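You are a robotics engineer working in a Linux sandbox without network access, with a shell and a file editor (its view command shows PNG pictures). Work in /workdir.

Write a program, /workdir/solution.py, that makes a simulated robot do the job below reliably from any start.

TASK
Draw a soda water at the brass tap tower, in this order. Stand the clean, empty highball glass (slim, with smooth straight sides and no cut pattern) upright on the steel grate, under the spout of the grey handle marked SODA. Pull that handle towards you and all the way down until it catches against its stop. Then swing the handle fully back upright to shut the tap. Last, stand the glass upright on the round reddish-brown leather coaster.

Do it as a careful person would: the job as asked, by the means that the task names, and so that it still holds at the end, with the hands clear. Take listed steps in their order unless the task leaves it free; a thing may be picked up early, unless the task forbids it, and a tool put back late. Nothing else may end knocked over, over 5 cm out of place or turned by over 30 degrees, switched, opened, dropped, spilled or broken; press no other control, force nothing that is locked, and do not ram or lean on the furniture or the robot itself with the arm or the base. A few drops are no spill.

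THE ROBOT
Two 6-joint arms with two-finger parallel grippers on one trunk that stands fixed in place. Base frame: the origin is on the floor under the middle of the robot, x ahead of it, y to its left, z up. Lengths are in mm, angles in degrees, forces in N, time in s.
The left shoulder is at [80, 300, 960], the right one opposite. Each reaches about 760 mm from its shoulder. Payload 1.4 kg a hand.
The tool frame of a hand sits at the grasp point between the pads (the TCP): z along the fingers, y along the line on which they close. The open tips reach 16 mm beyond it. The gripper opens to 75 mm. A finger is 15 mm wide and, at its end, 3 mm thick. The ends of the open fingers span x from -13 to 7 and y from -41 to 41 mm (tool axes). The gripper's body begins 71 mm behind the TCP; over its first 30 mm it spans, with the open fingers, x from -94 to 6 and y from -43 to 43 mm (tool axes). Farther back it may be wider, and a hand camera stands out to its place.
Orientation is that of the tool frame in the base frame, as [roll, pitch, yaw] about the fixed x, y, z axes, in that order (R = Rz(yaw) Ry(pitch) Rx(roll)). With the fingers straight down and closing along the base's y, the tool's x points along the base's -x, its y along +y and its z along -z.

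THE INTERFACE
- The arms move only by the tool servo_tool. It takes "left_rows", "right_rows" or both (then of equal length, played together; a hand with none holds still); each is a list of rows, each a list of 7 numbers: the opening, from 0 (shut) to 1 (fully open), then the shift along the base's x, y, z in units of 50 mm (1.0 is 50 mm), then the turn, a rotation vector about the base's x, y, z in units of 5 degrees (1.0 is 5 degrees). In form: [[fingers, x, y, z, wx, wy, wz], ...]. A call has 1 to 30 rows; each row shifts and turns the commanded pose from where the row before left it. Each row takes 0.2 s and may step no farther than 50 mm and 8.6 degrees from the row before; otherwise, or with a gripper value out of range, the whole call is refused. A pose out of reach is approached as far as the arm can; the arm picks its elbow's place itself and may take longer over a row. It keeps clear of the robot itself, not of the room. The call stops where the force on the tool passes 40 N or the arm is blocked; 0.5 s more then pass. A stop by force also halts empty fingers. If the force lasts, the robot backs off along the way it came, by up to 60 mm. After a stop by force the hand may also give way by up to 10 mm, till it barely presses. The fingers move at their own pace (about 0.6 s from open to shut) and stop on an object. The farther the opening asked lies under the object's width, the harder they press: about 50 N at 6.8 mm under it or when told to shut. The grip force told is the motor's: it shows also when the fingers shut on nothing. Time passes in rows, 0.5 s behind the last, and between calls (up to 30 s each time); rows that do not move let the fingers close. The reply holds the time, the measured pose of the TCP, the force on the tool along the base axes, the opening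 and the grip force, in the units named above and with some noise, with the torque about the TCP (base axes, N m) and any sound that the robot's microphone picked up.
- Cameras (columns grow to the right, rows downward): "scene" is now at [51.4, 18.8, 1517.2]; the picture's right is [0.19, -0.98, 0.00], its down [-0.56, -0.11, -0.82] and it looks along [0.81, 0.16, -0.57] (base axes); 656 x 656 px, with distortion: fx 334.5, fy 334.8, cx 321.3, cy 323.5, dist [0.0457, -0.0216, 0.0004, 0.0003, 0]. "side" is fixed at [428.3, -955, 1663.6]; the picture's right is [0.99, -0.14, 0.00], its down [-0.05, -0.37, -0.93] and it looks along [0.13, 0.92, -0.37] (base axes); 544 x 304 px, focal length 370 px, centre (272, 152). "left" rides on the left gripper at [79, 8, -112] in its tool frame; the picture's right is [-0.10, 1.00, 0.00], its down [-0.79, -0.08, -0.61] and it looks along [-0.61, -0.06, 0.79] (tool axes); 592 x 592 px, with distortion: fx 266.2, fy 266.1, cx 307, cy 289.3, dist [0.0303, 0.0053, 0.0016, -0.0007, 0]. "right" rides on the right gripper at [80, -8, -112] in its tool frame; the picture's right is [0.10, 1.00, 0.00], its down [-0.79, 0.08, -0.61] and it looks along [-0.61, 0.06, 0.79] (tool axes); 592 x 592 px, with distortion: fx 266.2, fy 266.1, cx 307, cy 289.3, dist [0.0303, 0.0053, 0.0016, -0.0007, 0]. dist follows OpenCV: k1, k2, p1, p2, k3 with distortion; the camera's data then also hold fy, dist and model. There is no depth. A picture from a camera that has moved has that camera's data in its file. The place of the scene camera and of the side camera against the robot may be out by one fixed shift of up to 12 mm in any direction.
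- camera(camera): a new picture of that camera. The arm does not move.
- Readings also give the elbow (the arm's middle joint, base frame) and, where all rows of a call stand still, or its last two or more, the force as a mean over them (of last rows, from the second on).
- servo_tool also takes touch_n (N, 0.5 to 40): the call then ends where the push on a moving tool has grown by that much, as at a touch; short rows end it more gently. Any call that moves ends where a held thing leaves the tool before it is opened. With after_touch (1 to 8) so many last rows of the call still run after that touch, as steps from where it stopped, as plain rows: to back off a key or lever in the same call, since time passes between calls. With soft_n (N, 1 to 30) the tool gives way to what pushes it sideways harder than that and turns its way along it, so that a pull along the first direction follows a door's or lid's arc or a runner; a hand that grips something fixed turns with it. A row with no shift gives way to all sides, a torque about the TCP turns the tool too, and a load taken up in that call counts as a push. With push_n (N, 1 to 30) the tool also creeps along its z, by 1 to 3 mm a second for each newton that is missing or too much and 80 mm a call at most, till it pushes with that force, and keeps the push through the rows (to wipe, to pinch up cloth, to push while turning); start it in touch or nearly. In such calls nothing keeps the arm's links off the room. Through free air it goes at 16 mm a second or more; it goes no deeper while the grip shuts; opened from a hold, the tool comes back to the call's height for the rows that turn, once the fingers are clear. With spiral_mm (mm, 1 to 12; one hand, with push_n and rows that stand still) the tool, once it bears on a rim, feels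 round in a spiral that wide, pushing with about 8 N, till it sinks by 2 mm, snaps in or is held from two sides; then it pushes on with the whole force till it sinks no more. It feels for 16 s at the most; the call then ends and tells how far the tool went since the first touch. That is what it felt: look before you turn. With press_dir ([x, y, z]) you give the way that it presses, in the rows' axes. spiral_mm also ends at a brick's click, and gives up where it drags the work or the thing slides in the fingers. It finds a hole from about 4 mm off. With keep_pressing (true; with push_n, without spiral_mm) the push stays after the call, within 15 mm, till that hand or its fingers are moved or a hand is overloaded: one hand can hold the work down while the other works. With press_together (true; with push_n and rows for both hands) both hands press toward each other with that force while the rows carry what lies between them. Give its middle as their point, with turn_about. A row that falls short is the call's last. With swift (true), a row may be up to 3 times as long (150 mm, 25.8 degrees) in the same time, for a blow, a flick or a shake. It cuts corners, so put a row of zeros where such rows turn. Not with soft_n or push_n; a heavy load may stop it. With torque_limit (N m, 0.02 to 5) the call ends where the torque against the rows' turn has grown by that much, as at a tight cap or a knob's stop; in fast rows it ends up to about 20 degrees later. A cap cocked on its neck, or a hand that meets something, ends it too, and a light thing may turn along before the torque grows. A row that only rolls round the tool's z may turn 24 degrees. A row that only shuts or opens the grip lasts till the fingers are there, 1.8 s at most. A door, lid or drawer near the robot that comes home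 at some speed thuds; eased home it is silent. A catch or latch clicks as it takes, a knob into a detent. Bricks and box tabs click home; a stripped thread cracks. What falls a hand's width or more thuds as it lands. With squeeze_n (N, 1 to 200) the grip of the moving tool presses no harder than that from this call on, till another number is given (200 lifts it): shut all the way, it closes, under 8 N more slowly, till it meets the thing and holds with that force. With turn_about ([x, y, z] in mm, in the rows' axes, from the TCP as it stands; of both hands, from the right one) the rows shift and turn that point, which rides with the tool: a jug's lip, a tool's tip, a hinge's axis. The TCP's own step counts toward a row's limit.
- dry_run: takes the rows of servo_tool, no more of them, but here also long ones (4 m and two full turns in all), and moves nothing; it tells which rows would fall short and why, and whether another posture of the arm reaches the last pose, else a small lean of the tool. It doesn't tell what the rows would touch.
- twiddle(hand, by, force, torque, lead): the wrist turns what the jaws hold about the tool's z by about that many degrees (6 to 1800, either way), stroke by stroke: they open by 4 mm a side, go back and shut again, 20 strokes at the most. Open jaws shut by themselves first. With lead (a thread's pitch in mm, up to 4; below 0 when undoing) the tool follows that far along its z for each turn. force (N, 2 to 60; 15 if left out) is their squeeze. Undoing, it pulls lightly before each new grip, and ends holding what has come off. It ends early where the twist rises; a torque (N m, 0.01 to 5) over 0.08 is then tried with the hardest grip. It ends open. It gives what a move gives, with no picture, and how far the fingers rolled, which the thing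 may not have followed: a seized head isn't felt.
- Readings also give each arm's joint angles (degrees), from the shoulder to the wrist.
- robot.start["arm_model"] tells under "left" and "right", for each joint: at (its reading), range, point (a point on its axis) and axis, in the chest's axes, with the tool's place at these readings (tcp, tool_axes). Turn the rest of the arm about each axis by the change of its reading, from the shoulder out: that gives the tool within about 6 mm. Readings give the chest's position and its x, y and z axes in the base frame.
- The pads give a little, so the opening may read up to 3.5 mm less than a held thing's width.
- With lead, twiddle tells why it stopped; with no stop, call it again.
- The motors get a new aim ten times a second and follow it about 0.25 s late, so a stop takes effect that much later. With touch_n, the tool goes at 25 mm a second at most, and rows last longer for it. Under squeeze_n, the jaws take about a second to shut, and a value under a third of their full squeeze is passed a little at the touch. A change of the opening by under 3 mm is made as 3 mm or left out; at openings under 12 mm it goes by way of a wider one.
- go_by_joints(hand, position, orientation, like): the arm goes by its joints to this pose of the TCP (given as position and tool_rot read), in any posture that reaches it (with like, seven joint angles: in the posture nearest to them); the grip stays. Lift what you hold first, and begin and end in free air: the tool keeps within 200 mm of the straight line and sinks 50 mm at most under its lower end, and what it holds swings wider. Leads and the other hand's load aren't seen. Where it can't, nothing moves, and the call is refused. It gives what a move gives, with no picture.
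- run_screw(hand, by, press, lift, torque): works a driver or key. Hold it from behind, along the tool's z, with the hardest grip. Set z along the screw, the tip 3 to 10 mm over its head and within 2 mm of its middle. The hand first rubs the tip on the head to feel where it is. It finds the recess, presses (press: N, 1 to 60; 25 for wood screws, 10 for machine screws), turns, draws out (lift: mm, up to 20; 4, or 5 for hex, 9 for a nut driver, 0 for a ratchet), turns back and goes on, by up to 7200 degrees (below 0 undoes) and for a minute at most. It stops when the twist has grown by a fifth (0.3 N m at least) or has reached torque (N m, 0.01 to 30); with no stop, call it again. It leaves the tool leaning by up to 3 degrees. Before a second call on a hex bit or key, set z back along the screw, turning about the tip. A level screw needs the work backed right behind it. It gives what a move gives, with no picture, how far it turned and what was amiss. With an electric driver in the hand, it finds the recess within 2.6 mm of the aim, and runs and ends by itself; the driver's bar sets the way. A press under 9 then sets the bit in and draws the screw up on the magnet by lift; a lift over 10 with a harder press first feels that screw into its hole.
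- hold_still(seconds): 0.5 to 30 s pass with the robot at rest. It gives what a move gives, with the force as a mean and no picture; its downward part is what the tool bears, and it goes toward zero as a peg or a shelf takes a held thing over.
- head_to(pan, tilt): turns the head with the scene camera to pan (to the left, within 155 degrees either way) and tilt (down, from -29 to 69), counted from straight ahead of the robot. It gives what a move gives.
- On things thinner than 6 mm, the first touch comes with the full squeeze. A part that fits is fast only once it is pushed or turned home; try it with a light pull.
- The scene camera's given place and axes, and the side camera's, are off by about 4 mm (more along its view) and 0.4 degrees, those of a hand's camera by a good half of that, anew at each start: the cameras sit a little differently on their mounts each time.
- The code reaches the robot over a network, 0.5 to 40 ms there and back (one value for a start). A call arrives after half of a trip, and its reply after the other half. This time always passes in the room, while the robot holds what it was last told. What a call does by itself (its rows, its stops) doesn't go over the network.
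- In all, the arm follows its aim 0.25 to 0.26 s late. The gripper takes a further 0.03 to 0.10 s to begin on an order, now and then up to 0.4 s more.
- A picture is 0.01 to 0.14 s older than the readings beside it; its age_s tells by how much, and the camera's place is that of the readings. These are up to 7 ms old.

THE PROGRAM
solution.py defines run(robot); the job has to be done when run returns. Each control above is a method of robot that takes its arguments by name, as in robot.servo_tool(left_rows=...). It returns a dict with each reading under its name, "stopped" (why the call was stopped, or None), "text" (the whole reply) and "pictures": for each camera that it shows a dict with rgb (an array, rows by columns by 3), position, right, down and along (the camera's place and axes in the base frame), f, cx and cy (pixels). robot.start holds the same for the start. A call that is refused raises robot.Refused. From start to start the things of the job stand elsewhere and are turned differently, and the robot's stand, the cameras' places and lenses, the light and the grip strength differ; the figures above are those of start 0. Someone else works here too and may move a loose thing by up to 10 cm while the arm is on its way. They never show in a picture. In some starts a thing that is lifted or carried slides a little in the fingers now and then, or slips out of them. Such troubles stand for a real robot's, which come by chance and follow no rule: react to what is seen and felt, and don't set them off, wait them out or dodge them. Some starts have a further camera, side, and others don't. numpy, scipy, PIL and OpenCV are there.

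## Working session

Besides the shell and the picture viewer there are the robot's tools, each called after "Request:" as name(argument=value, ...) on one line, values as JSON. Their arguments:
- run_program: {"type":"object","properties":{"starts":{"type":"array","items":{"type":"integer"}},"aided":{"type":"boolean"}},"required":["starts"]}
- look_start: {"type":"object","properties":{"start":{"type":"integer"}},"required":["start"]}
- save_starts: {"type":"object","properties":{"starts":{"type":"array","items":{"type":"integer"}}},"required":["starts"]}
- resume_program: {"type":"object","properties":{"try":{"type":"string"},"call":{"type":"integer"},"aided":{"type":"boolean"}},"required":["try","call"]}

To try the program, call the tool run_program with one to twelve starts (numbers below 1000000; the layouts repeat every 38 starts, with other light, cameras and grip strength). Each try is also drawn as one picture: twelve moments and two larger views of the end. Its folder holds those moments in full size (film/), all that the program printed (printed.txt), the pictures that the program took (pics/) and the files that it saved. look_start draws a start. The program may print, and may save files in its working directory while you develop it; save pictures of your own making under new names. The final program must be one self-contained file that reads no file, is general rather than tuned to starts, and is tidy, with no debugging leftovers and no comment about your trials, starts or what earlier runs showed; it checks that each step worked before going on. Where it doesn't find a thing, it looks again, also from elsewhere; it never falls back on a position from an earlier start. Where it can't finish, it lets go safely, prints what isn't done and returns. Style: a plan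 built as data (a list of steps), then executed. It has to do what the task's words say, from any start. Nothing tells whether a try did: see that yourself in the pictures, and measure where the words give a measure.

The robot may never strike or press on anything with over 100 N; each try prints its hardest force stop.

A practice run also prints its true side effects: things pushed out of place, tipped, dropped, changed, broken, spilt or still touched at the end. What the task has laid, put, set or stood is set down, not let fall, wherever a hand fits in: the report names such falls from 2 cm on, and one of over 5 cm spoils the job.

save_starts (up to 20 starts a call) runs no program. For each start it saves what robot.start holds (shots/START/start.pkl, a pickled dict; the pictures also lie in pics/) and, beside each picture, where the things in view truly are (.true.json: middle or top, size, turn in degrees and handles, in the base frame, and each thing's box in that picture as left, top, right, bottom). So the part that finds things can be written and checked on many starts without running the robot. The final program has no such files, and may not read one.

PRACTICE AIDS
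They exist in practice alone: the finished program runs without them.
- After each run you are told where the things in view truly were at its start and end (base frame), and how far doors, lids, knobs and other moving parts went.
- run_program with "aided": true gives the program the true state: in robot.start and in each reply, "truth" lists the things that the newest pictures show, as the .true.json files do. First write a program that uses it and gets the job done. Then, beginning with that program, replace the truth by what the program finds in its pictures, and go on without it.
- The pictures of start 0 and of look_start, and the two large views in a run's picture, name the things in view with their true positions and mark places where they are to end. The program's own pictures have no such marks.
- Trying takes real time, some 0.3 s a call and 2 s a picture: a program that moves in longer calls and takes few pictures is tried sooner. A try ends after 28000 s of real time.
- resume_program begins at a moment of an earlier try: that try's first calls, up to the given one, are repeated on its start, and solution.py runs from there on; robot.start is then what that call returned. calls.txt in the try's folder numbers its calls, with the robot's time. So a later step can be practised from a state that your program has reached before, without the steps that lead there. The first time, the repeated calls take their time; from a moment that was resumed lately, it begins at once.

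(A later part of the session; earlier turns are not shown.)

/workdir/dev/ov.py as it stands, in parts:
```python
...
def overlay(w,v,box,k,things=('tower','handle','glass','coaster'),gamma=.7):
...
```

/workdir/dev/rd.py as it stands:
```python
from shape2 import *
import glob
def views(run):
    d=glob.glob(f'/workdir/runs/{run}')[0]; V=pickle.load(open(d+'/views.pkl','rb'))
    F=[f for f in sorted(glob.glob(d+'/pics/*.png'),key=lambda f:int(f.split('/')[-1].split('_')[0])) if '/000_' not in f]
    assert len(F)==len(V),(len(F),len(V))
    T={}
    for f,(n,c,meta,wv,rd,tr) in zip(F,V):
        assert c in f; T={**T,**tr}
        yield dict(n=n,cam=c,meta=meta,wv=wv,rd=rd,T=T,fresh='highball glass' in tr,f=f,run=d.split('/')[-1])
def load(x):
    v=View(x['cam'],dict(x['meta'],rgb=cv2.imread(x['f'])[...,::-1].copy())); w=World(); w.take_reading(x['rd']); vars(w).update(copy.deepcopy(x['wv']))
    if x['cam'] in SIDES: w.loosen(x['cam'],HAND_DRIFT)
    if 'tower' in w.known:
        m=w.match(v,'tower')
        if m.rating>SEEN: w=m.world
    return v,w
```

View /workdir/dev/m.png

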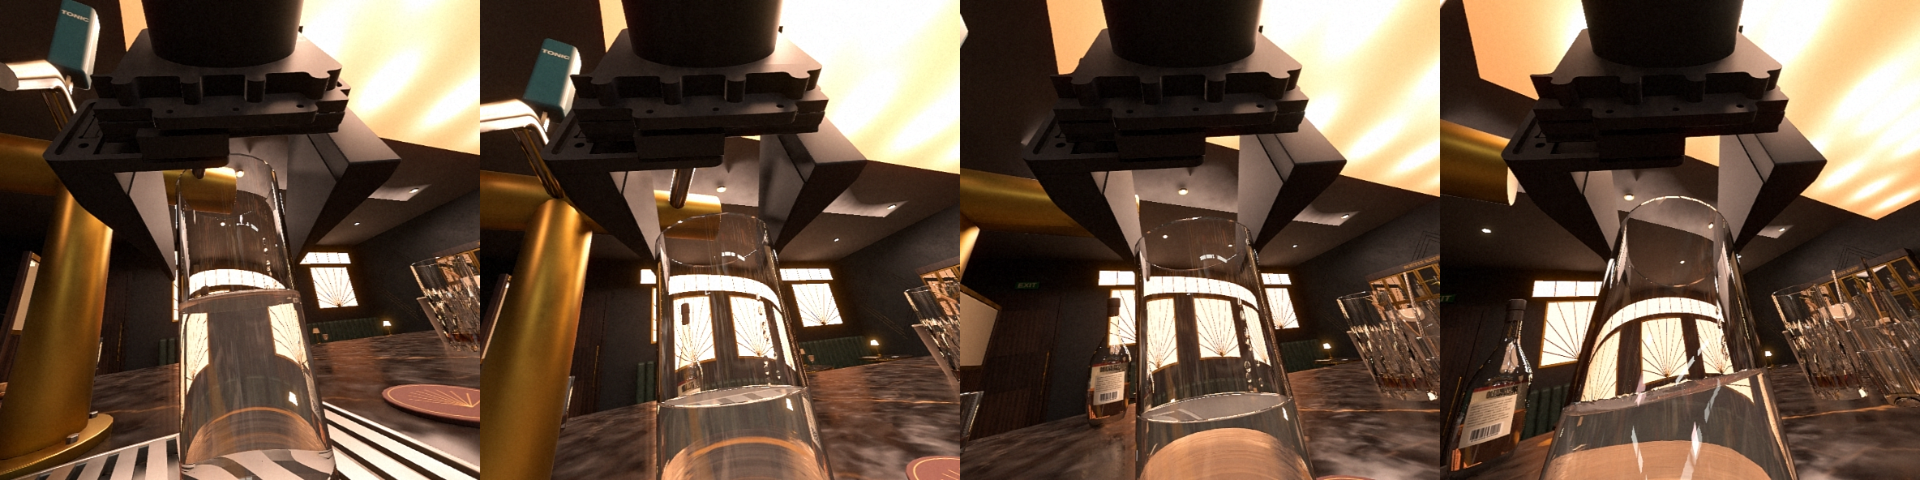

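```bash
cd /workdir && grep -A2 "PIC left" runs/012_start73/log.txt | grep -E "PIC|tower" | paste - - | sed 's/  */ /g; s/PIC left//' | cut -c1-140; grep -A8 -E "^#(107|111|116) PIC" runs/012_start73/log.txt | grep try | head -15; cd dev; python3 - <<'E'
from rd import *
o=[]
for x in views('012_start73'):
    if x['n'] in(91,106,115,122):
        v,w=load(x); o.append(overlay(w,v,(0,0,592,330),1.4)[::-1,::-1])
cv2.imwrite('m.png',mont(o,2))
E
```

```text
#1  |G [643.0, 142.0] z950.0 t0 |C [540.0, -86.0] |tap 0.0 [630.0, 270.0]	#7 PIC left
 tower 0.39 s0.7 [627.6 268.5 0.2] e [-7. -2.4 7.3 -0.8 0.1 -0.9]	#8 PIC right
#10 	 tower 0.39 s0.7 [628. 269.1 0.2] e [-7.1 -1. 8.5 -0.8 0.2 -1. ]
#11 PIC right	#14 
 tower 0.43 s0.2 [628. 269.1 0.2] e [-5. 0.2 -0.2 0.2 0.3 -0.8]	#18 
 tower 0.45 s0.1 [628. 269.1 0.2] e [-3. 0.6 -1.1 0.3 0.2 -0.8]	#21 
 tower 0.35 s0.0 [628. 269.1 0.2] e [-3.7 -0.1 -2.5 0.4 0.1 -0.7]	#25  |G [644.0, 143.0] z961.0 t0
 tower 0.32 s0.0 [628. 269.1 0.2] e [-3.4 0. -2.9 0.1 0.1 -0.8]	#30  |G [559.0, 204.0] z979.0 t2
 tower 0.40 s0.2 [628. 269.1 0.2] e [-3. -4.5 -1.2 -0.1 0.2 -0.6]	#35  |G [554.0, 274.0] z981.0 t3
 tower 0.36 s0.3 [628. 269.1 0.2] e [-3.8 -3.4 -0.3 -0.1 0.2 -0.6]	#38  |G [560.0, 273.0] z967.0 t3
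 tower 0.38 s0.3 [628. 269.1 0.2] e [-4.8 -1. -0.1 -0.1 0.2 -0.8]	#43  |G [565.0, 272.0] z962.0 t0
 tower 0.37 s0.4 [628. 269.1 0.2] e [-4.6 -2.8 0.9 -0.1 0. -0.8]	#47 
 tower 0.39 s0.7 [628. 269.1 0.2] e [-6. -3.2 6.3 -0.8 -0.1 -0.7]	#48 PIC right
#50 	 tower 0.48 s0.1 [628. 269.1 0.2] e [-4.5 -2.1 2.5 0.6 0.1 -0.5]
#55 	 tower 0.50 s0.1 [628. 269.1 0.2] e [-5. -2.2 1.5 0.4 -0. -0.4]
#72 	 tower 0.43 s0.2 [628. 269.1 0.2] e [-4.4 -1.5 0.1 0.5 -0.1 -0.2]
#78 	 tower 0.39 s0.7 [628. 269.1 0.2] e [-6.1 -2.9 6.3 -0.7 -0.1 -0.7]
#79 PIC right	#82 
 tower 0.37 s0.6 [628. 269.1 0.2] e [-6.3 -3.8 3. -0.2 0.3 -0.7]	#85 
 tower 0.36 s0.5 [628. 269.1 0.2] e [-6.9 -2.1 2.5 -0.3 0.4 -0.6]	#88 
 tower 0.36 s0.3 [628. 269.1 0.2] e [-7.4 -0.9 2.8 -0.3 0.4 -1. ]	#91  |G [566.0, 269.0] z970.0 t1
 tower 0.38 s0.3 [628. 269.1 0.2] e [-9.4 0.1 1.3 -0.4 1.1 -1.6]	#97  |G [563.0, 176.0] z971.0 t2
 tower 0.43 s0.1 [628. 269.1 0.2] e [-8.4 1. 1.5 -0.1 1.1 -1.5]	#101  |G [558.0, 81.0] z962.0 t4
 tower 0.33 s0.0 [628. 269.1 0.2] e [-8.1 2.6 0.2 0.1 1.2 -1.5]	#106  |G [553.0, -17.0] z969.0 t2
 tower 0.00 s0.0 [628. 269.1 0.2] e [-7. 3.3 -1.2 0.5 1. -1.4]	#110  |G [543.0, -90.0] z966.0 t1
 tower 0.00 s0.0 [628. 269.1 0.2] e [-6. 4.3 -1.6 0.6 0.9 -1.4]	#115  |G [545.0, -92.0] z956.0 t1
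 tower 0.00 s0.0 [628. 269.1 0.2] e [-5.9 4.5 -1.8 0.7 1. -1.4]	#122  |G [548.0, -95.0] z954.0 t0
 tower 0.00 s0.0 [628. 269.1 0.2] e [-7.9 4.9 -2. 0.5 0.8 -1.5]	#126 
 tower 0.39 s0.7 [628. 269.1 0.2] e [-7.3 0.8 8.3 -0.8 0.2 -0.9]	#127 PIC right
       try coaster 0.44 s1.2 [538.2 -86.9 950.1] .49 .36
       try coaster 0.45 s1.2 [538.9 -86.9 950. ] .49 .38
       try coaster 0.18 s1.0 [698.  307.9 950. ] .19 .00
       try coaster 0.15 s1.0 [833.6 377.7 950. ] .15 .00
       try coaster 0.09 s1.0 [813.7 369.6 950. ] .09 .00
       try coaster 0.35 s0.6 [538.4 -86.8 950.1] .49 .00
       try coaster 0.36 s0.6 [537.6 -86.7 950. ] .49 .00
       try coaster 0.18 s1.0 [698.1 308.  950. ] .20 .00
       try coaster 0.15 s1.0 [833.6 377.7 950. ] .15 .00
       try coaster 0.11 s1.0 [813.6 373.6 950. ] .11 .00
       try coaster 0.36 s0.6 [538.4 -86.7 950.1] .50 .00
       try coaster 0.36 s0.6 [538.8 -86.8 950. ] .50 .00
       try coaster 0.18 s1.0 [698. 308. 950.] .19 .00
       try coaster 0.15 s1.0 [833.6 377.7 950. ] .15 .00
       try coaster 0.11 s0.0 [543.1 -67.2 950. ] .00 .00
```

View /workdir/dev/m.png

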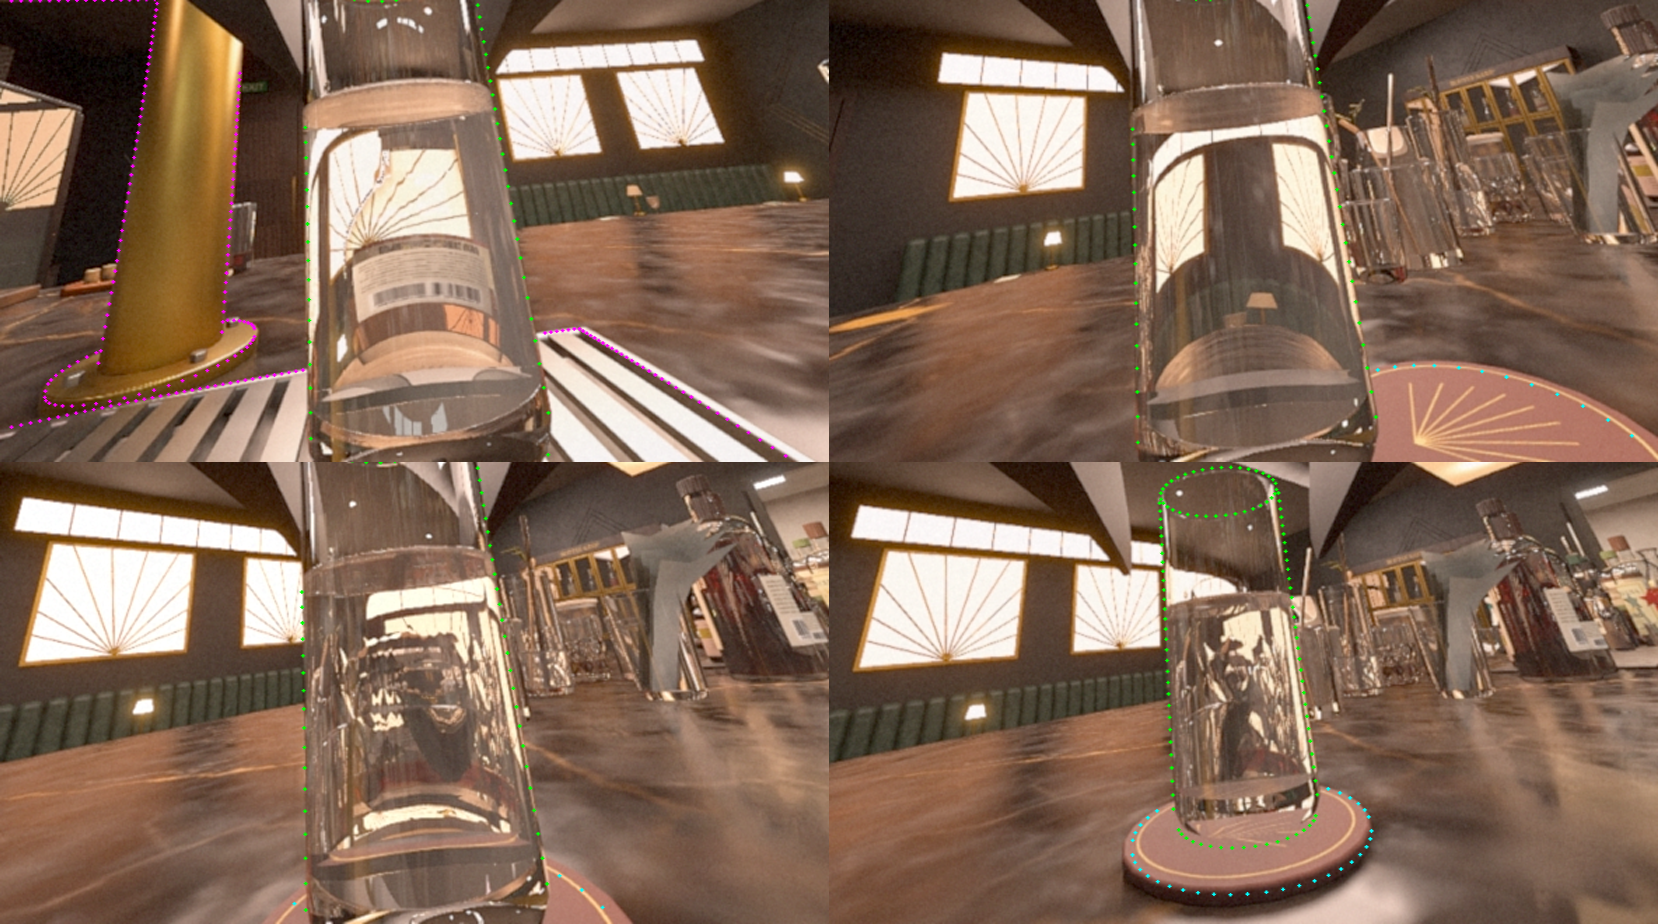

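```bash
cd /workdir; wc -l dev/src/*; cat dev/build.sh; cat dev/src/8_job.py
```

```text
  111 dev/src/1_geometry.py
   89 dev/src/2_robot.py
  101 dev/src/3_things.py
  153 dev/src/4_pictures.py
  254 dev/src/5_world.py
  138 dev/src/6_planning.py
  155 dev/src/7_rig.py
  286 dev/src/8_job.py
 1287 total
#!/bin/bash
# build.sh [dbg]
cd /workdir/dev; cat src/*.py > sol.py
if [ "$1" = dbg ]; then cat sol.py dbg.py > ../solution.py; elif [ "$1" = final ]; then cp sol.py ../solution.py; fi
# ---------------------------------------------------------------------------- the job

EMPTY_WEIGHT, FILLED_WEIGHT = 2.8, 4.6
GLASS_SQUEEZE, HANDLE_SQUEEZE = 40, 35
POUR_TIME = 5.0  # from the start of the pull to the start of the push
PLACE_TOLERANCE = {"grate": 10.0, "coaster": 13.0}
MOVED = 14.0  # a thing found this far from where it was has been moved
TRIES = 8


class Bartender(Rig):
    def __init__(self, robot):
        super().__init__(robot)
        self.glass_weight = EMPTY_WEIGHT
        self.tap_hand = self.upright_hold = None

    # Finding things

    def find_tower(self):
        for hand in SIDES:
            self.sees(self.snap(hand), hand)
            self.travel(hand, rest_joints(hand))
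        for pan, tilt in ((10, 38), (35, 35), (-20, 35), (10, 25)):
            self.turn_head(pan, tilt)
            view = self.snap("scene")
            if self.finds([view], "tower"):
                self.world.pick_grey_handle(view)
                for hand in SIDES:
                    self.view(hand)
                self.world.anchor("tower")
                return
        raise Unfinished("the tap tower is not in sight")

    def look_around(self, *things):
        """Finds loose things with all three cameras, from other places if need be."""
        for pan, tilt, swing in ((0, 0, 0), (8, 42, 20), (-10, 45, -12), (25, 40, 35)):
            if swing:
                self.turn_head(pan, tilt)
                for hand in SIDES:
                    self.travel(hand, swung_to(hand, [swing]))
            views = [self.view(name) for name in ("scene", *SIDES)]
            missing = [thing for thing in things if not self.finds(views, thing)]
            for hand in SIDES if swing else ():
                self.travel(hand, rest_joints(hand))
            if things[0] not in missing:
                return
        raise Unfinished(f"the {things[0]} is not in sight")

    def miss(self, place):
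        return length((self.world.frame("glass").at - self.world.place(place))[:2])

    def check_standing_glass(self, hand):
        before, view = self.world["glass"], self.snap(hand)
        self.world.loosen("glass", (2.5, 2.5, 0))
        if not self.sees(view, "glass") or length(self.world["glass"] - before) > MOVED:
            raise Upset("the glass is not where it was")
        self.sees(view, "tower")
        if "coaster" in self.world.known:
            self.accept(self.world.track([view], "coaster"))

    def check_held_glass(self, hand):
        if self.width(hand) < 2 * FOOT_RADIUS - 6:
            raise Upset("the glass has slipped out")
        view = self.view(hand)
        self.world.loosen("grip", Grip(pitch=3, roll=0.3, depth=3, side=0.2, height=5))
        self.sees(view, "glass")
        return view

    def check_coaster(self, hand_view):
        """Follows the coaster as long as enough of it is in sight."""
        before = self.world["coaster"]
        self.finds([self.view("scene"), hand_view], "coaster")
        if length(self.world["coaster"] - before) > MOVED:
            raise Upset("the coaster is not where it was")

    # Moving the glass

    def stand_glass_on(self, place):
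        """Carries the glass, if need be in several legs, until it is seen standing in its place."""
        for _ in range(TRIES):
            try:
                if not self.world.holder:
                    self.look_around("glass", "coaster")
                    if place == "coaster" and "coaster" not in self.world.known:
                        self.look_around("coaster")
                    if self.miss(place) < PLACE_TOLERANCE[place]:
                        return
                leg = next_leg(self.world, self.world.place(place))
                if leg.cost == np.inf:
                    raise Unfinished(f"no way to carry the glass to the {place}")
                if not self.world.holder:
                    self.pick_up(leg.start)
                self.carry(leg, place if length(leg.end.foot - self.world.place(place)) < MOVED else None)
                self.withdraw(leg.start.hand)
            except Upset as upset:
                print(f"Trying again: {upset}.")
                self.recover()
        raise Unfinished(f"the glass does not stand on the {place}")

    def pick_up(self, stance):
        hand = stance.hand

        def pose_at(distance):
            return backed_off(holding_pose(self.world["glass"], stance.yaw, stance.grip), distance)

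        self.reach_out(hand, pose_at(STAND_OFFS[0]))
        for distance in STAND_OFFS:
            self.glide(hand, [pose_at(distance)], STEADY)
            self.check_standing_glass(hand)
            self.settle(hand, pose_at(distance))
        self.close(hand, GLASS_SQUEEZE)
        if abs(self.width(hand) - 2 * RIM_RADIUS) > 9:
            raise Upset("the fingers did not close on the glass")
        self.world.take_glass(hand)
        self.glide(hand, [self.world.frame(hand).shifted(CARRY_HEIGHT * Z)], SLOW, load=self.glass_weight)
        self.world.loosen(hand, 4 * HAND_DRIFT)

    def carry(self, leg, place):
        """Carries the held glass along a leg, watching it on the way, and sets it down."""
        hand = leg.start.hand

        def pose_at(foot, yaw):
            return holding_pose(foot, yaw, self.world["grip"])

        def look():
            view = self.check_held_glass(hand)
            if place == "coaster":
                self.check_coaster(view)

        for first in range(0, len(leg.stops) - 1, 4):
            look()
            self.settle(hand, pose_at(*leg.stops[first]))
            self.glide(hand, [pose_at(*stop) for stop in leg.stops[first + 1:first + 5]], STEADY)
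        for height in (8, 1):
            look()
            pose = pose_at((self.world.place(place) if place else leg.end.foot) + height * Z, leg.end.yaw)
            self.settle(hand, pose.shifted((8 - height) * Z))
        self.glide(hand, [pose], SLOW)
        self.set_down(hand)
        self.glide(hand, [backed_off(self.world.frame(hand), STAND_OFFS[1])], STEADY)
        self.check_standing_glass(hand)

    def set_down(self, hand):
        """Lets the surface take the glass's weight, and only then opens the fingers."""
        for _ in range(6):
            height = self.world.frame(hand).at[2]
            self.relax(hand, rows=10)
            if height - self.world.frame(hand).at[2] < 2:
                break
        self.world.leave_glass()
        self.open(hand)
        self.world.loosen(hand, 4 * HAND_DRIFT)

    def recover(self):
        """Frees the hands, but for one that still holds the glass."""
        holder = self.world.holder
        if holder and self.width(holder) < 2 * FOOT_RADIUS - 6:
            self.world.leave_glass()
        for hand in SIDES:
            if hand != self.world.holder:
                self.relax(hand)
                self.open(hand)
                self.withdraw(hand)

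    # Working the tap

    def take_handle(self):
        for _ in range(TRIES):
            hand, grasp = handle_grasp(self.world)
            if not hand:
                raise Unfinished("the soda handle is out of reach")
            try:
                self.close_on_handle(hand, grasp)
                others = [self.view(name) for name in ("scene", *SIDES) if name != hand]
                if not self.finds(others, "glass") or self.miss("grate") > MOVED:
                    raise Upset("the glass is not under the spout")
                self.tap_hand, self.upright_hold = hand, self.world.frame(hand)
                return
            except Upset as upset:
                print(f"Trying again: {upset}.")
                self.recover()
                self.stand_glass_on("grate")
        raise Unfinished("no hold on the soda handle")

    def close_on_handle(self, hand, grasp):
        def pose_at(distance):
            return backed_off(self.world.pivot() @ grasp, distance)

        self.reach_out(hand, pose_at(STAND_OFFS[0]))
        for distance in STAND_OFFS[1:]:
            if not self.sees(self.view(hand), "handle"):
                raise Upset("the soda handle is not in sight")
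            self.glide(hand, [pose_at(distance)], STEADY)
            self.settle(hand, pose_at(distance))
        self.close(hand, HANDLE_SQUEEZE)
        self.check_handle_hold(hand)

    def check_handle_hold(self, hand):
        if abs(self.width(hand) - HANDLE_WIDTH) > 7:
            raise Upset("the fingers do not hold the handle")

    def handle_angle(self):
        """How far the hand has gone round the pivot since it took hold."""
        into_pivot = self.world.pivot().inverse()
        now, then = (into_pivot(tool.at) for tool in (self.world.frame(self.tap_hand), self.upright_hold))
        return bearing(now[::2]) - bearing(then[::2])

    def swing_to_stop(self, stop):
        """Swings the held handle until it no longer follows; tells whether that was at its stop."""
        hand, way = self.tap_hand, 1 if stop else -1
        pressed = 0.0
        for _ in range(10):
            angle = self.handle_angle()
            step = max(way * (stop - angle), 0) + 3
            arc = angle + way * np.linspace(0, step, int(step / 8) + 2)[1:]
            try:
                self.glide(hand, [swung(self.world, self.upright_hold, each) for each in arc], 1.2 * STEADY)
            except Upset:
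                pressed = np.inf
            gained = way * (self.handle_angle() - angle)
            pressed = pressed + step - gained if gained < 0.6 * step else 0.0
            if pressed > 3.5 and way * (stop - self.handle_angle()) < 2:
                return abs(self.width(hand) - HANDLE_WIDTH) < 7
        return False

    def open_tap(self):
        until = self.reading["time_s"] + POUR_TIME
        self.glass_weight = FILLED_WEIGHT
        if not self.swing_to_stop(TAP_TRAVEL):
            raise Unfinished("the handle did not reach its stop")
        self.note(self.robot.hold_still(seconds=max(until - self.reading["time_s"], 0.5)))

    def shut_tap(self):
        hand = self.tap_hand
        for _ in range(3):
            self.swing_to_stop(0)
            self.relax(hand)
            self.open(hand)
            self.tap_hand = None
            self.glide(hand, [backed_off(self.world.frame(hand), STAND_OFFS[1])], STEADY)
            self.world.loosen("handle", 4)
            seen = [self.sees(self.view(name), "handle") for name in (*SIDES, "scene")]
            if any(seen) and self.world["handle"][0] < 2.5:
                self.withdraw(hand)
                return
            self.glide(hand, [swung(self.world, self.upright_hold, self.world["handle"][0])], STEADY)
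            self.close(hand, HANDLE_SQUEEZE)
            self.tap_hand = hand
        raise Unfinished("the handle is not seen upright")

    # Ending early

    def let_go(self):
        """Shuts the tap, stands the glass down where it is and frees the hands."""
        if self.tap_hand:
            self.swing_to_stop(0)
        if self.world.holder:
            self.set_down(self.world.holder)
        self.recover()


Step = namedtuple("Step", "words action arguments", defaults=[()])

PLAN = [
    Step("find the tap tower", Bartender.find_tower),
    Step("stand the glass on the grate under the soda spout", Bartender.stand_glass_on, ("grate",)),
    Step("take hold of the soda handle", Bartender.take_handle),
    Step("pull the handle down to its stop", Bartender.open_tap),
    Step("swing the handle back upright", Bartender.shut_tap),
    Step("stand the glass on the coaster", Bartender.stand_glass_on, ("coaster",)),
]


def run(robot):
    bartender = Bartender(robot)
    for number, step in enumerate(PLAN):
        try:
            step.action(bartender, *step.arguments)
        except (Unfinished, Upset, robot.Refused) as trouble:
            print(f"Stopped: {trouble}. Not done: {'; '.join(left.words for left in PLAN[number:])}.")
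            try:
                bartender.let_go()
            except (Upset, robot.Refused) as further:
                print(f"The hands could not be cleared: {further}.")
            return
    print("The soda water stands on the coaster.")
```

```bash
cd /workdir; cat dev/src/1_geometry.py dev/src/2_robot.py dev/src/3_things.py dev/src/4_pictures.py
```

```text
"""Draws a soda water: glass under the spout, tap open, tap shut, glass on the coaster.

The outlines of the tower, the glass and the coaster are matched to the edges in the
pictures. One Kalman filter keeps their places together with the errors of the cameras
and of the arms' readings, and every move is made in those corrected terms.

Lengths are in mm, angles in degrees, forces in N and times in s.
"""
import copy
import itertools
from collections import namedtuple

import cv2
import numpy as np
from scipy.ndimage import map_coordinates
from scipy.spatial.transform import Rotation

# ---------------------------------------------------------------------------- geometry

X, Y, Z = np.eye(3)


def length(vectors):
    return np.linalg.norm(vectors, axis=-1)


def unit(vectors):
    return vectors / length(vectors)[..., None]


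def turn(vector):
    return Rotation.from_rotvec(vector, degrees=True).as_matrix()


def bearing(vector):
    return np.degrees(np.arctan2(vector[1], vector[0]))


def grid(xs, ys, step):
    """Points of a level grid between the given limits."""
    return np.array([(x, y, 0.0) for x in np.arange(*xs, step) for y in np.arange(*ys, step)])


class Pose:
    """A place and a set of axes. Called on points, it takes them out of its own frame."""

    def __init__(self, at, axes=np.eye(3)):
        self.at, self.axes = np.array(at, float), axes

    def __call__(self, points):
        return points @ self.axes.T + self.at

    def __matmul__(self, other):
        return Pose(self(other.at), self.axes @ other.axes)

    def inverse(self):
        return Pose(-self.at @ self.axes, self.axes.T)

    def shifted(self, shift):
        return Pose(self.at + shift, self.axes)

    def moved(self, offset):
        """This pose after a shift and a turn, given as six numbers."""
        return Pose(self.at + offset[:3], turn(offset[3:]) @ self.axes)

    def offset_to(self, other):
        turned = Rotation.from_matrix(other.axes @ self.axes.T).as_rotvec(degrees=True)
        return np.r_[other.at - self.at, turned]


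ORIGIN = Pose((0, 0, 0))


def outside(excess):
    """Signed distance from a solid, given how far a point exceeds each of its extents."""
    return length(np.maximum(excess, 0)) + np.minimum(excess.max(-1), 0)


class Rod:
    def __init__(self, start, end, radius):
        self.ends, self.radius = np.array([start, end], float), radius
        self.axis = unit(self.ends[1] - self.ends[0])
        self.half = length(self.ends[1] - self.ends[0]) / 2

    def corners(self):
        across = unit(np.cross(self.axis, X if abs(self.axis[0]) < 0.9 else Y))
        angles = np.radians(np.arange(0, 360, 10))[:, None]
        ring = np.cos(angles) * across + np.sin(angles) * np.cross(self.axis, across)
        return np.vstack([end + self.radius * ring for end in self.ends])

    def distance(self, points):
        offset = points - self.ends.mean(0)
        along = offset @ self.axis
        radial = length(offset - along[..., None] * self.axis)
        return outside(np.stack([radial - self.radius, np.abs(along) - self.half], -1))


class Block:
    def __init__(self, centre, half, rounding=0.0):
        self.centre, self.rounding = np.array(centre, float), rounding
        self.core = np.array(half, float) - rounding

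    def corners(self):
        signs = np.array(list(itertools.product((-1, 1), repeat=3)))
        bulge = unit(signs[1:] + 1.0) * self.rounding
        return self.centre + (signs[:, None] * (self.core + bulge)).reshape(-1, 3)

    def distance(self, points):
        return outside(np.abs(points - self.centre) - self.core) - self.rounding


# ---------------------------------------------------------------------------- the arms' build

SIDES = {"left": 1, "right": -1}
SHOULDER_OFFSET, UPPER_ARM, FOREARM, FOREARM_BEND, WRIST_LINK = 20.0, 264.05, 252.24, 13.76, 74.05
WRIST_TO_TCP = np.array([44.1, 0.0, 166.2])
LEVEL_HAND = np.array([[0.0, 0, 1], [0, 1, 0], [-1, 0, 0]])
JOINT_LIMITS = np.array([(-100, 100), (-80, 110), (24, 165), (-80, 80), (10, 170), (-100, 100)])
JOINT_PLAY = np.array([0.17, 0.3, 0.3, 0.3, 0.22, 0.27])
JOINT_STIFFNESS = np.array([80.0, 80.0, 80.0, 11.0, 10.0, 10.0])  # N m per radian

# Balls (x, y, z, radius) in the tool frame that cover a hand and its camera.
HAND_BALLS = np.array(
    [(x, side * y, z, radius) for side in (-1, 1) for x, y, z, radius in
     [(-3, 38, 6, 11), (-14, 42, -25, 17), (-8, 48, -62, 20), (-40, 30, -84, 20), (-76, 30, -86, 19)]]
    + [(-76, 0, -86, 19), (-44, 0, -125, 36), (-44, 0, -166, 38), (-98, 0, -166, 35),
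       (84, 0, -120, 22), (35, 0, -130, 15)], float)

# Edges of the open left hand in its tool frame, and the area that the hand covers in its own
# camera's picture (in focal lengths). The right hand is the mirror image.
FINGER_EDGES = np.array([
    [(-10.3, -38.0, 18.3), (-50.9, -37.4, -47.4)], [(0.5, -39.9, 16.0), (9.0, -39.3, -62.8)],
    [(8.5, -39.4, -63.5), (9.2, -57.6, -64.1)], [(11.2, -58.8, -62.5), (3.8, -49.3, -16.9)],
    [(-10.6, 38.5, 13.6), (-39.8, 38.7, -34.7)], [(4.3, 38.6, 5.7), (15.7, 38.5, -70.3)],
    [(7.3, 46.3, -16.8), (8.5, 58.6, -49.0)], [(10.0, 5.0, -66.7), (10.2, 25.6, -66.7)]])
OWN_HAND_AREA = np.array([
    (0.4, 1.18), (0.39, 0.97), (0.6, 0.75), (0.82, 0.41), (0.7, 0.23), (0.24, -0.15), (0.25, 0.05),
    (0.32, 0.34), (0, 0.36), (0, 0.49), (-0.26, 0.5), (-0.25, 0.02), (-0.28, -0.11), (-0.7, 0.26),
    (-0.76, 0.39), (-0.49, 0.79), (-0.35, 0.96), (-0.34, 1.18)])


def heading(yaw, pitch, roll=0.0):
    """Tool axes of a hand that points along yaw, with its fingers dipped by pitch."""
    return Rotation.from_euler("xyz", [roll, pitch, yaw], degrees=True).as_matrix() @ LEVEL_HAND


def arm_root(hand):
    return np.array([60.0, 300.0 * SIDES[hand], 960.0])


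def arm_chain(hand, joints):
    """Shoulder, elbow, forearm's end and wrist."""
    outward = turn(-SIDES[hand] * joints[0] * Z) @ X
    slopes = np.radians([90, joints[1], sum(joints[1:3]) - FOREARM_BEND, sum(joints[1:4])])[:, None]
    links = np.array([[SHOULDER_OFFSET], [UPPER_ARM], [FOREARM], [WRIST_LINK]])
    return arm_root(hand) + np.cumsum(links * (np.sin(slopes) * outward + np.cos(slopes) * Z), 0)


def tool_of(hand, joints):
    sign = -SIDES[hand]
    angles = [sign * joints[0], sum(joints[1:4]) - 90, sign * (90 - joints[4])]
    axes = Rotation.from_euler("ZYZ", angles, degrees=True).as_matrix()
    axes = axes @ turn(sign * joints[5] * X) @ LEVEL_HAND
    return Pose(arm_chain(hand, joints)[-1] + axes @ WRIST_TO_TCP, axes)


def joints_of(hand, tool):
    """The joint angles for a tool pose; the arm is straight where it lies out of reach."""
    sign = -SIDES[hand]
    wrist = tool(-WRIST_TO_TCP) - arm_root(hand)
    swing = bearing(wrist)
    in_arm_plane = Rotation.from_matrix(turn(-swing * Z) @ tool.axes @ LEVEL_HAND.T)
    pitch, yaw, roll = in_arm_plane.as_euler("YZX", degrees=True)
    out = length(wrist[:2]) - SHOULDER_OFFSET - WRIST_LINK * np.cos(np.radians(pitch))
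    up = wrist[2] + WRIST_LINK * np.sin(np.radians(pitch))
    cosine = (out ** 2 + up ** 2 - UPPER_ARM ** 2 - FOREARM ** 2) / (2 * UPPER_ARM * FOREARM)
    flex = np.arccos(np.clip(cosine, -1, 1))
    shoulder = bearing((up, out)) - bearing((UPPER_ARM + FOREARM * np.cos(flex), FOREARM * np.sin(flex)))
    elbow = np.degrees(flex) + FOREARM_BEND
    return np.array([sign * swing, shoulder, elbow, pitch + 90 - shoulder - elbow, 90 - sign * yaw, sign * roll])


def within_limits(joints):
    return bool(np.all((joints > JOINT_LIMITS[:, 0]) & (joints < JOINT_LIMITS[:, 1])))


def sag(hand, joints, load):
    """How far each joint has to be led to bear a weight at the TCP."""
    height = tool_of(hand, joints).at[2]
    rises = np.array([tool_of(hand, joints + step).at[2] - height for step in np.eye(6)])
    return np.degrees(load * np.degrees(rises) / 1000 / JOINT_STIFFNESS)


def arm_balls(hand, joints, tool):
    """Centres and radii of balls that cover an arm and its hand."""
    shoulder, elbow, cuff, _ = arm_chain(hand, joints)
    links = np.vstack([np.linspace(shoulder, elbow, 7)[1:], np.linspace(elbow, cuff, 7)[1:]])
    return np.vstack([links, tool(HAND_BALLS[:, :3])]), np.r_[np.full(len(links), 42.0), HAND_BALLS[:, 3]]


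# ---------------------------------------------------------------------------- the things' shapes

COUNTER_HEIGHT = 950.0

# The tower's frame lies on the counter, under the pivot of its right-hand tap.
TAP_OFFSETS = (0.0, 130.0, 260.0)
PIVOT_HEIGHT, SPOUT_REACH, TAP_TRAVEL, GRATE_HEIGHT = 292.0, 70.0, 40.0, 12.0
HANDLE_WIDTH = 32.0
TRAY = Block((-74, 130, GRATE_HEIGHT / 2), (86, 220, GRATE_HEIGHT / 2))
TOWER = [Block((-73, 130, 12), (84, 218.8, 0.2)),  # the tray's rim
         Rod((90, -59.5, 278.5), (90, 319.5, 278.5), 32),  # crossbar
         Rod((90, 130, 0), (90, 130, 278.5), 30),  # column
         Rod((90, 130, 4), (90, 130, 7), 49)]  # flange
SPOUTS = [rod for y in TAP_OFFSETS for rod in
          (Rod((60, y, 279), (-38, y, 279), 8), Rod((-36, y, 279), (-69, y, 223), 8))]
COUNTER = Block((140, 0, -200), (400, 1500, 200))
CROWDED_END = Block((150, -810, 130), (280, 310, 130))
SURROUNDINGS = SPOUTS + [TRAY, COUNTER, CROWDED_END]

GLASS_HEIGHT, FOOT_RADIUS, RIM_RADIUS = 145.0, 29.6, 32.5
GLASS = Rod((0, 0, 0), (0, 0, GLASS_HEIGHT), RIM_RADIUS)
COASTER_HEIGHT, COASTER_RADIUS = 4.0, 46.3
COASTER = Rod((0, 0, 0), (0, 0, COASTER_HEIGHT), COASTER_RADIUS)

Outline = namedtuple("Outline", "points tangents parts")


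def handle_on(pivot):
    return Block(pivot + 82 * Z, (11, HANDLE_WIDTH / 2, 55), 5.3)


def silhouette(solid, eye):
    """Evenly spaced points and tangents round a convex solid, as seen from the eye."""
    corners = solid.corners()
    rays = unit(corners - eye)
    ahead = unit(rays.mean(0))
    across = unit(np.cross(ahead, Z))
    flat = rays @ np.array([across, np.cross(ahead, across)]).T / np.maximum(rays @ ahead, 0.01)[:, None]
    loop = corners[cv2.convexHull(np.float32(flat * 1000), returnPoints=False).ravel()]
    steps = np.roll(loop, -1, 0) - loop
    run = np.r_[0, np.cumsum(length(steps))]
    spacing = length(loop.mean(0) - eye) / 55
    marks = np.arange(spacing / 2, run[-1], spacing)
    index = np.searchsorted(run, marks) - 1
    return loop[index] + unit(steps[index]) * (marks - run[index])[:, None], unit(steps[index])


def solids_outline(solids, eye):
    """The silhouettes of some solids, as far as they do not hide one another."""
    pieces = []
    for solid in solids:
        points, tangents = silhouette(solid, eye)
        sight = points[:, None] + unit(eye - points)[:, None] * np.arange(0, 240, 8)[:, None]
        free = np.ones(len(points), bool)
        for other in solids:
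            if other is not solid:
                free &= other.distance(sight).min(1) > 1
        pieces.append((points[free], tangents[free], np.zeros(free.sum(), int)))
    return Outline(*map(np.concatenate, zip(*pieces)))


def round_outline(eye, radius, strokes):
    """The outline of an upright round thing, for one eye or for many at once.

    A stroke gives (angles, radii, heights): angle 0 faces the eye, 1 and 3 are the two
    grazing sides. With a single angle it is a side line, with several an arc.
    """
    facing = np.arctan2(eye[..., 1:2], eye[..., :1])
    pinch = np.arcsin(np.minimum(radius / length(eye[..., :2]), 1))[..., None]
    points, tangents, parts = [], [], []
    for number, (quarters, radii, heights) in enumerate(strokes):
        is_arc = np.ndim(quarters) > 0
        angles, radii, heights = np.broadcast_arrays(quarters * np.pi / 2, radii, heights)
        angles = (facing + angles - pinch * np.sin(angles))[..., None]
        spokes = np.cos(angles) * X + np.sin(angles) * Y
        points.append(spokes * radii[:, None] + heights[:, None] * Z)
        tangents.append(np.cross(Z, spokes) if is_arc else np.broadcast_to(Z, spokes.shape))
        parts.append(np.full(len(radii), number))
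    return Outline(np.concatenate(points, -2), np.concatenate(tangents, -2), np.concatenate(parts))


def glass_outline(eye):
    half, heights = np.linspace(-0.92, 0.92, 18), np.linspace(6, GLASS_HEIGHT - 4, 30)
    radii = np.interp(heights, (0, GLASS_HEIGHT), (FOOT_RADIUS, RIM_RADIUS))
    rims = [(half + back, RIM_RADIUS - 0.6, GLASS_HEIGHT) for back in (0, 2)]
    sides = [(side, radii, heights) for side in (1, 3)]
    return round_outline(eye, radii.mean(), rims + sides + [(half, FOOT_RADIUS - 1.5, 0.3)])


def coaster_outline(eye):
    quarter = np.linspace(0.05, 0.95, 11)
    arcs = [(quarter + start, COASTER_RADIUS, height) for start, height in enumerate((1.5, 3.2, 3.2, 1.5))]
    return round_outline(eye, COASTER_RADIUS, arcs)


def fingers_outline(hand):
    starts, ends = (FINGER_EDGES * (1, SIDES[hand], 1)).transpose(1, 0, 2)
    points = np.linspace(starts, ends, 18)[1:-1].reshape(-1, 3)
    return Outline(points, np.resize(unit(ends - starts), points.shape), np.zeros(len(points), int))


# ---------------------------------------------------------------------------- pictures

DIRECTIONS = 12


def edge_maps(rgb):
    """For each direction, how much an edge or a line stands out from its surroundings (0 to 1)."""
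    image = np.log(rgb.astype(np.float32) + 30)
    rows, columns = np.mgrid[-5:6, -5:6]
    energy = []
    for angle in np.arange(DIRECTIONS) * np.pi / DIRECTIONS:
        along = (columns * np.cos(angle) + rows * np.sin(angle)) / 2.2
        across = rows * np.cos(angle) - columns * np.sin(angle)
        bell = np.exp(-(along ** 2 + across ** 2) / 2)
        kernels = across * bell, (across ** 2 - np.average(across ** 2, weights=bell)) * bell
        power = sum(cv2.filter2D(image, -1, kernel / np.linalg.norm(kernel)) ** 2 for kernel in kernels)
        energy.append(np.sqrt(cv2.transform(power, np.ones((1, 3)))))
    energy = np.array(energy)
    around = cv2.GaussianBlur(energy.mean(0), (0, 0), 2.5)
    return np.maximum(energy - around, 0) / (energy + around + np.median(around))


def direction_index(angles):
    return np.rint(angles * DIRECTIONS / np.pi).astype(int) % DIRECTIONS


def nearest_cell(image, pixels):
    cells = np.clip(np.rint(pixels).astype(int), 0, np.array(image.shape[:-3:-1]) - 1)
    return cells[..., 1], cells[..., 0]


class View:
    """A picture with its camera, its edges and the area that the robot leaves free."""

    def __init__(self, name, picture):
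        self.name, self.rgb = name, picture["rgb"]
        axes = np.array([picture["right"], picture["down"], picture["along"]], float).T
        self.pose = Pose(picture["position"], Rotation.from_matrix(axes).as_matrix())
        self.focal = np.array([picture["f"], picture.get("fy", picture["f"])])
        self.centre = np.array([picture["cx"], picture["cy"]]) - 0.5
        self.distortion = picture.get("dist", np.zeros(5))
        self.edges = edge_maps(self.rgb)
        self.widened = {0: self.edges}
        self.free = np.pad(np.ones(np.subtract(self.rgb.shape[:2], 8), np.uint8), 4)

    def wide_edges(self, reach):
        """The edge maps, made tolerant of a miss by so many pixels."""
        if reach not in self.widened:
            size = (2 * reach + 1,) * 2
            self.widened[reach] = np.array([cv2.blur(cv2.dilate(m, np.ones(size)), size) for m in self.edges])
        return self.widened[reach]

    def to_pixels(self, flat):
        x, y = np.moveaxis(np.clip(flat, -1.5, 1.5), -1, 0)
        k1, k2, p1, p2, k3 = self.distortion
        r2 = x * x + y * y
        gain = 1 + r2 * (k1 + r2 * (k2 + r2 * k3))
        bent = [x * gain + 2 * p1 * x * y + p2 * (r2 + 2 * x * x),
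                y * gain + 2 * p2 * x * y + p1 * (r2 + 2 * y * y)]
        return np.stack(bent, -1) * self.focal + self.centre

    def project(self, camera, points):
        local = camera.inverse()(points)
        return self.to_pixels(local[..., :2] / np.maximum(local[..., 2:], 1e-3))

    def trace(self, camera, outline):
        """Where an outline's points fall in the picture, and which way it runs there."""
        pixels = self.project(camera, outline.points)
        step = self.project(camera, outline.points + outline.tangents) - pixels
        return pixels, np.arctan2(step[..., 1], step[..., 0])

    def shows(self, pixels):
        return self.free[nearest_cell(self.free, pixels)] > 0

    def visible_part(self, camera, outline):
        shown = self.shows(self.project(camera, outline.points))
        return Outline(*(column[shown] for column in outline))

    def without(self, areas):
        """The same view with some polygons counted as hidden."""
        view = copy.copy(self)
        view.free = self.free.copy()
        for area in areas:
            cv2.fillPoly(view.free, [np.int32(area)], 0)
            cv2.polylines(view.free, [np.int32(area)], True, 0, 9)
        return view

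    def rate(self, camera, outline, reach=0):
        """How well all parts of an outline lie on edges, and the share of it that is in sight."""
        pixels, angles = self.trace(camera, outline)
        shown = self.shows(pixels)
        strength = self.wide_edges(reach)[(direction_index(angles), *nearest_cell(self.free, pixels))]
        members = np.eye(outline.parts.max() + 1)[outline.parts]
        counts = shown @ members + 1e-6
        logs = np.log((strength * shown) @ members / counts + 0.05)
        return np.exp(np.average(logs, -1, counts / members.sum(0))) - 0.05, shown.mean(-1)

    def slopes(self, camera, offset, outline):
        """An outline's trace, and how it moves in the picture with the camera's offset."""
        pixels, angles = self.trace(camera.moved(offset), outline)
        nudged = [self.project(camera.moved(offset + step), outline.points) for step in 0.05 * np.eye(6)]
        motion = np.stack(nudged - pixels, -1) / 0.05
        normals = np.c_[-np.sin(angles), np.cos(angles)]
        return pixels, direction_index(angles), normals, motion, np.einsum("ni,nik->nk", normals, motion)

    def search(self, camera, outline, prior):
        """The camera offset that lays an outline on the edges, sought from coarse to fine."""
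        rng = np.random.default_rng(0)
        zero, firmness = np.zeros(6), np.linalg.inv(prior)
        pixels, layers, _, motion, across = self.slopes(camera, zero, outline)
        doubt = np.sqrt(np.mean(np.sum(across @ prior * across, 1)))
        keep = 100 if doubt > 8 else 40
        guesses = rng.multivariate_normal(zero, prior, keep * keep)
        for reach in [r for r in (7, 4, 2, 1) if r <= max(doubt / 1.5, 1)]:
            jitter = np.linalg.inv(3 * firmness + 6 * across.T @ across / len(across) / reach ** 2)
            for _ in range(3):
                tried = pixels + (guesses @ motion.reshape(-1, 6).T).reshape(len(guesses), -1, 2)
                strength = self.wide_edges(reach)[(layers, *nearest_cell(self.free, tried))]
                merit = 2 * np.sum(strength ** 2, 1) - np.sum(guesses @ firmness * guesses, 1) / 2
                best = guesses[np.argsort(-merit)[:keep]]
                children = np.repeat(best, 24, 0) + rng.multivariate_normal(zero, jitter, 24 * keep)
                guesses = np.vstack([best, children])
        return guesses[0]

    def polish(self, camera, outline, prior, offset):
        """Refines such an offset to a fraction of a pixel; also gives the information gained."""
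        firmness, steps = np.linalg.inv(prior), np.arange(-5, 5.1, 0.5)
        for slack in (2.5, 1.8, 1.2, 1.0):
            pixels, layers, normals, _, across = self.slopes(camera, offset, outline)
            lines = pixels[:, None] + normals[:, None] * steps[:, None]
            places = np.broadcast_arrays(layers[:, None], lines[..., 1], lines[..., 0])
            profile = map_coordinates(self.edges, places, order=1)
            peak = np.argmax(profile * np.exp(-(steps / slack) ** 2 / 8), 1)
            mass = profile ** 3 * (np.abs(steps - steps[peak, None]) <= 1.5) + 1e-9
            miss = mass @ steps / mass.sum(1)
            weight = (profile[np.arange(len(peak)), peak] / (1 + (miss / slack) ** 2 / 2)) ** 2
            information = across.T * weight @ across
            pull = across.T @ (weight * miss) - firmness @ offset
            offset = offset + np.linalg.solve(information + firmness, pull)
        return offset, information

    def tint(self, pixels):
        return np.log(self.rgb[nearest_cell(self.free, pixels)] + 10.0)

    def red_inside(self, camera, outline):
        """How surely a level outline is redder inside than outside (0 to 1)."""
        inward = 11 * np.cross(Z, outline.tangents)
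        inner, outer = (self.project(camera, outline.points + step) for step in (inward, -inward))
        shown = self.shows(inner) & self.shows(outer)
        redder = (self.tint(inner) - self.tint(outer)) @ (1, -2, 1)
        return np.clip(np.average(redder, -1, shown + 1e-6) / 0.12, 0, 1)
```

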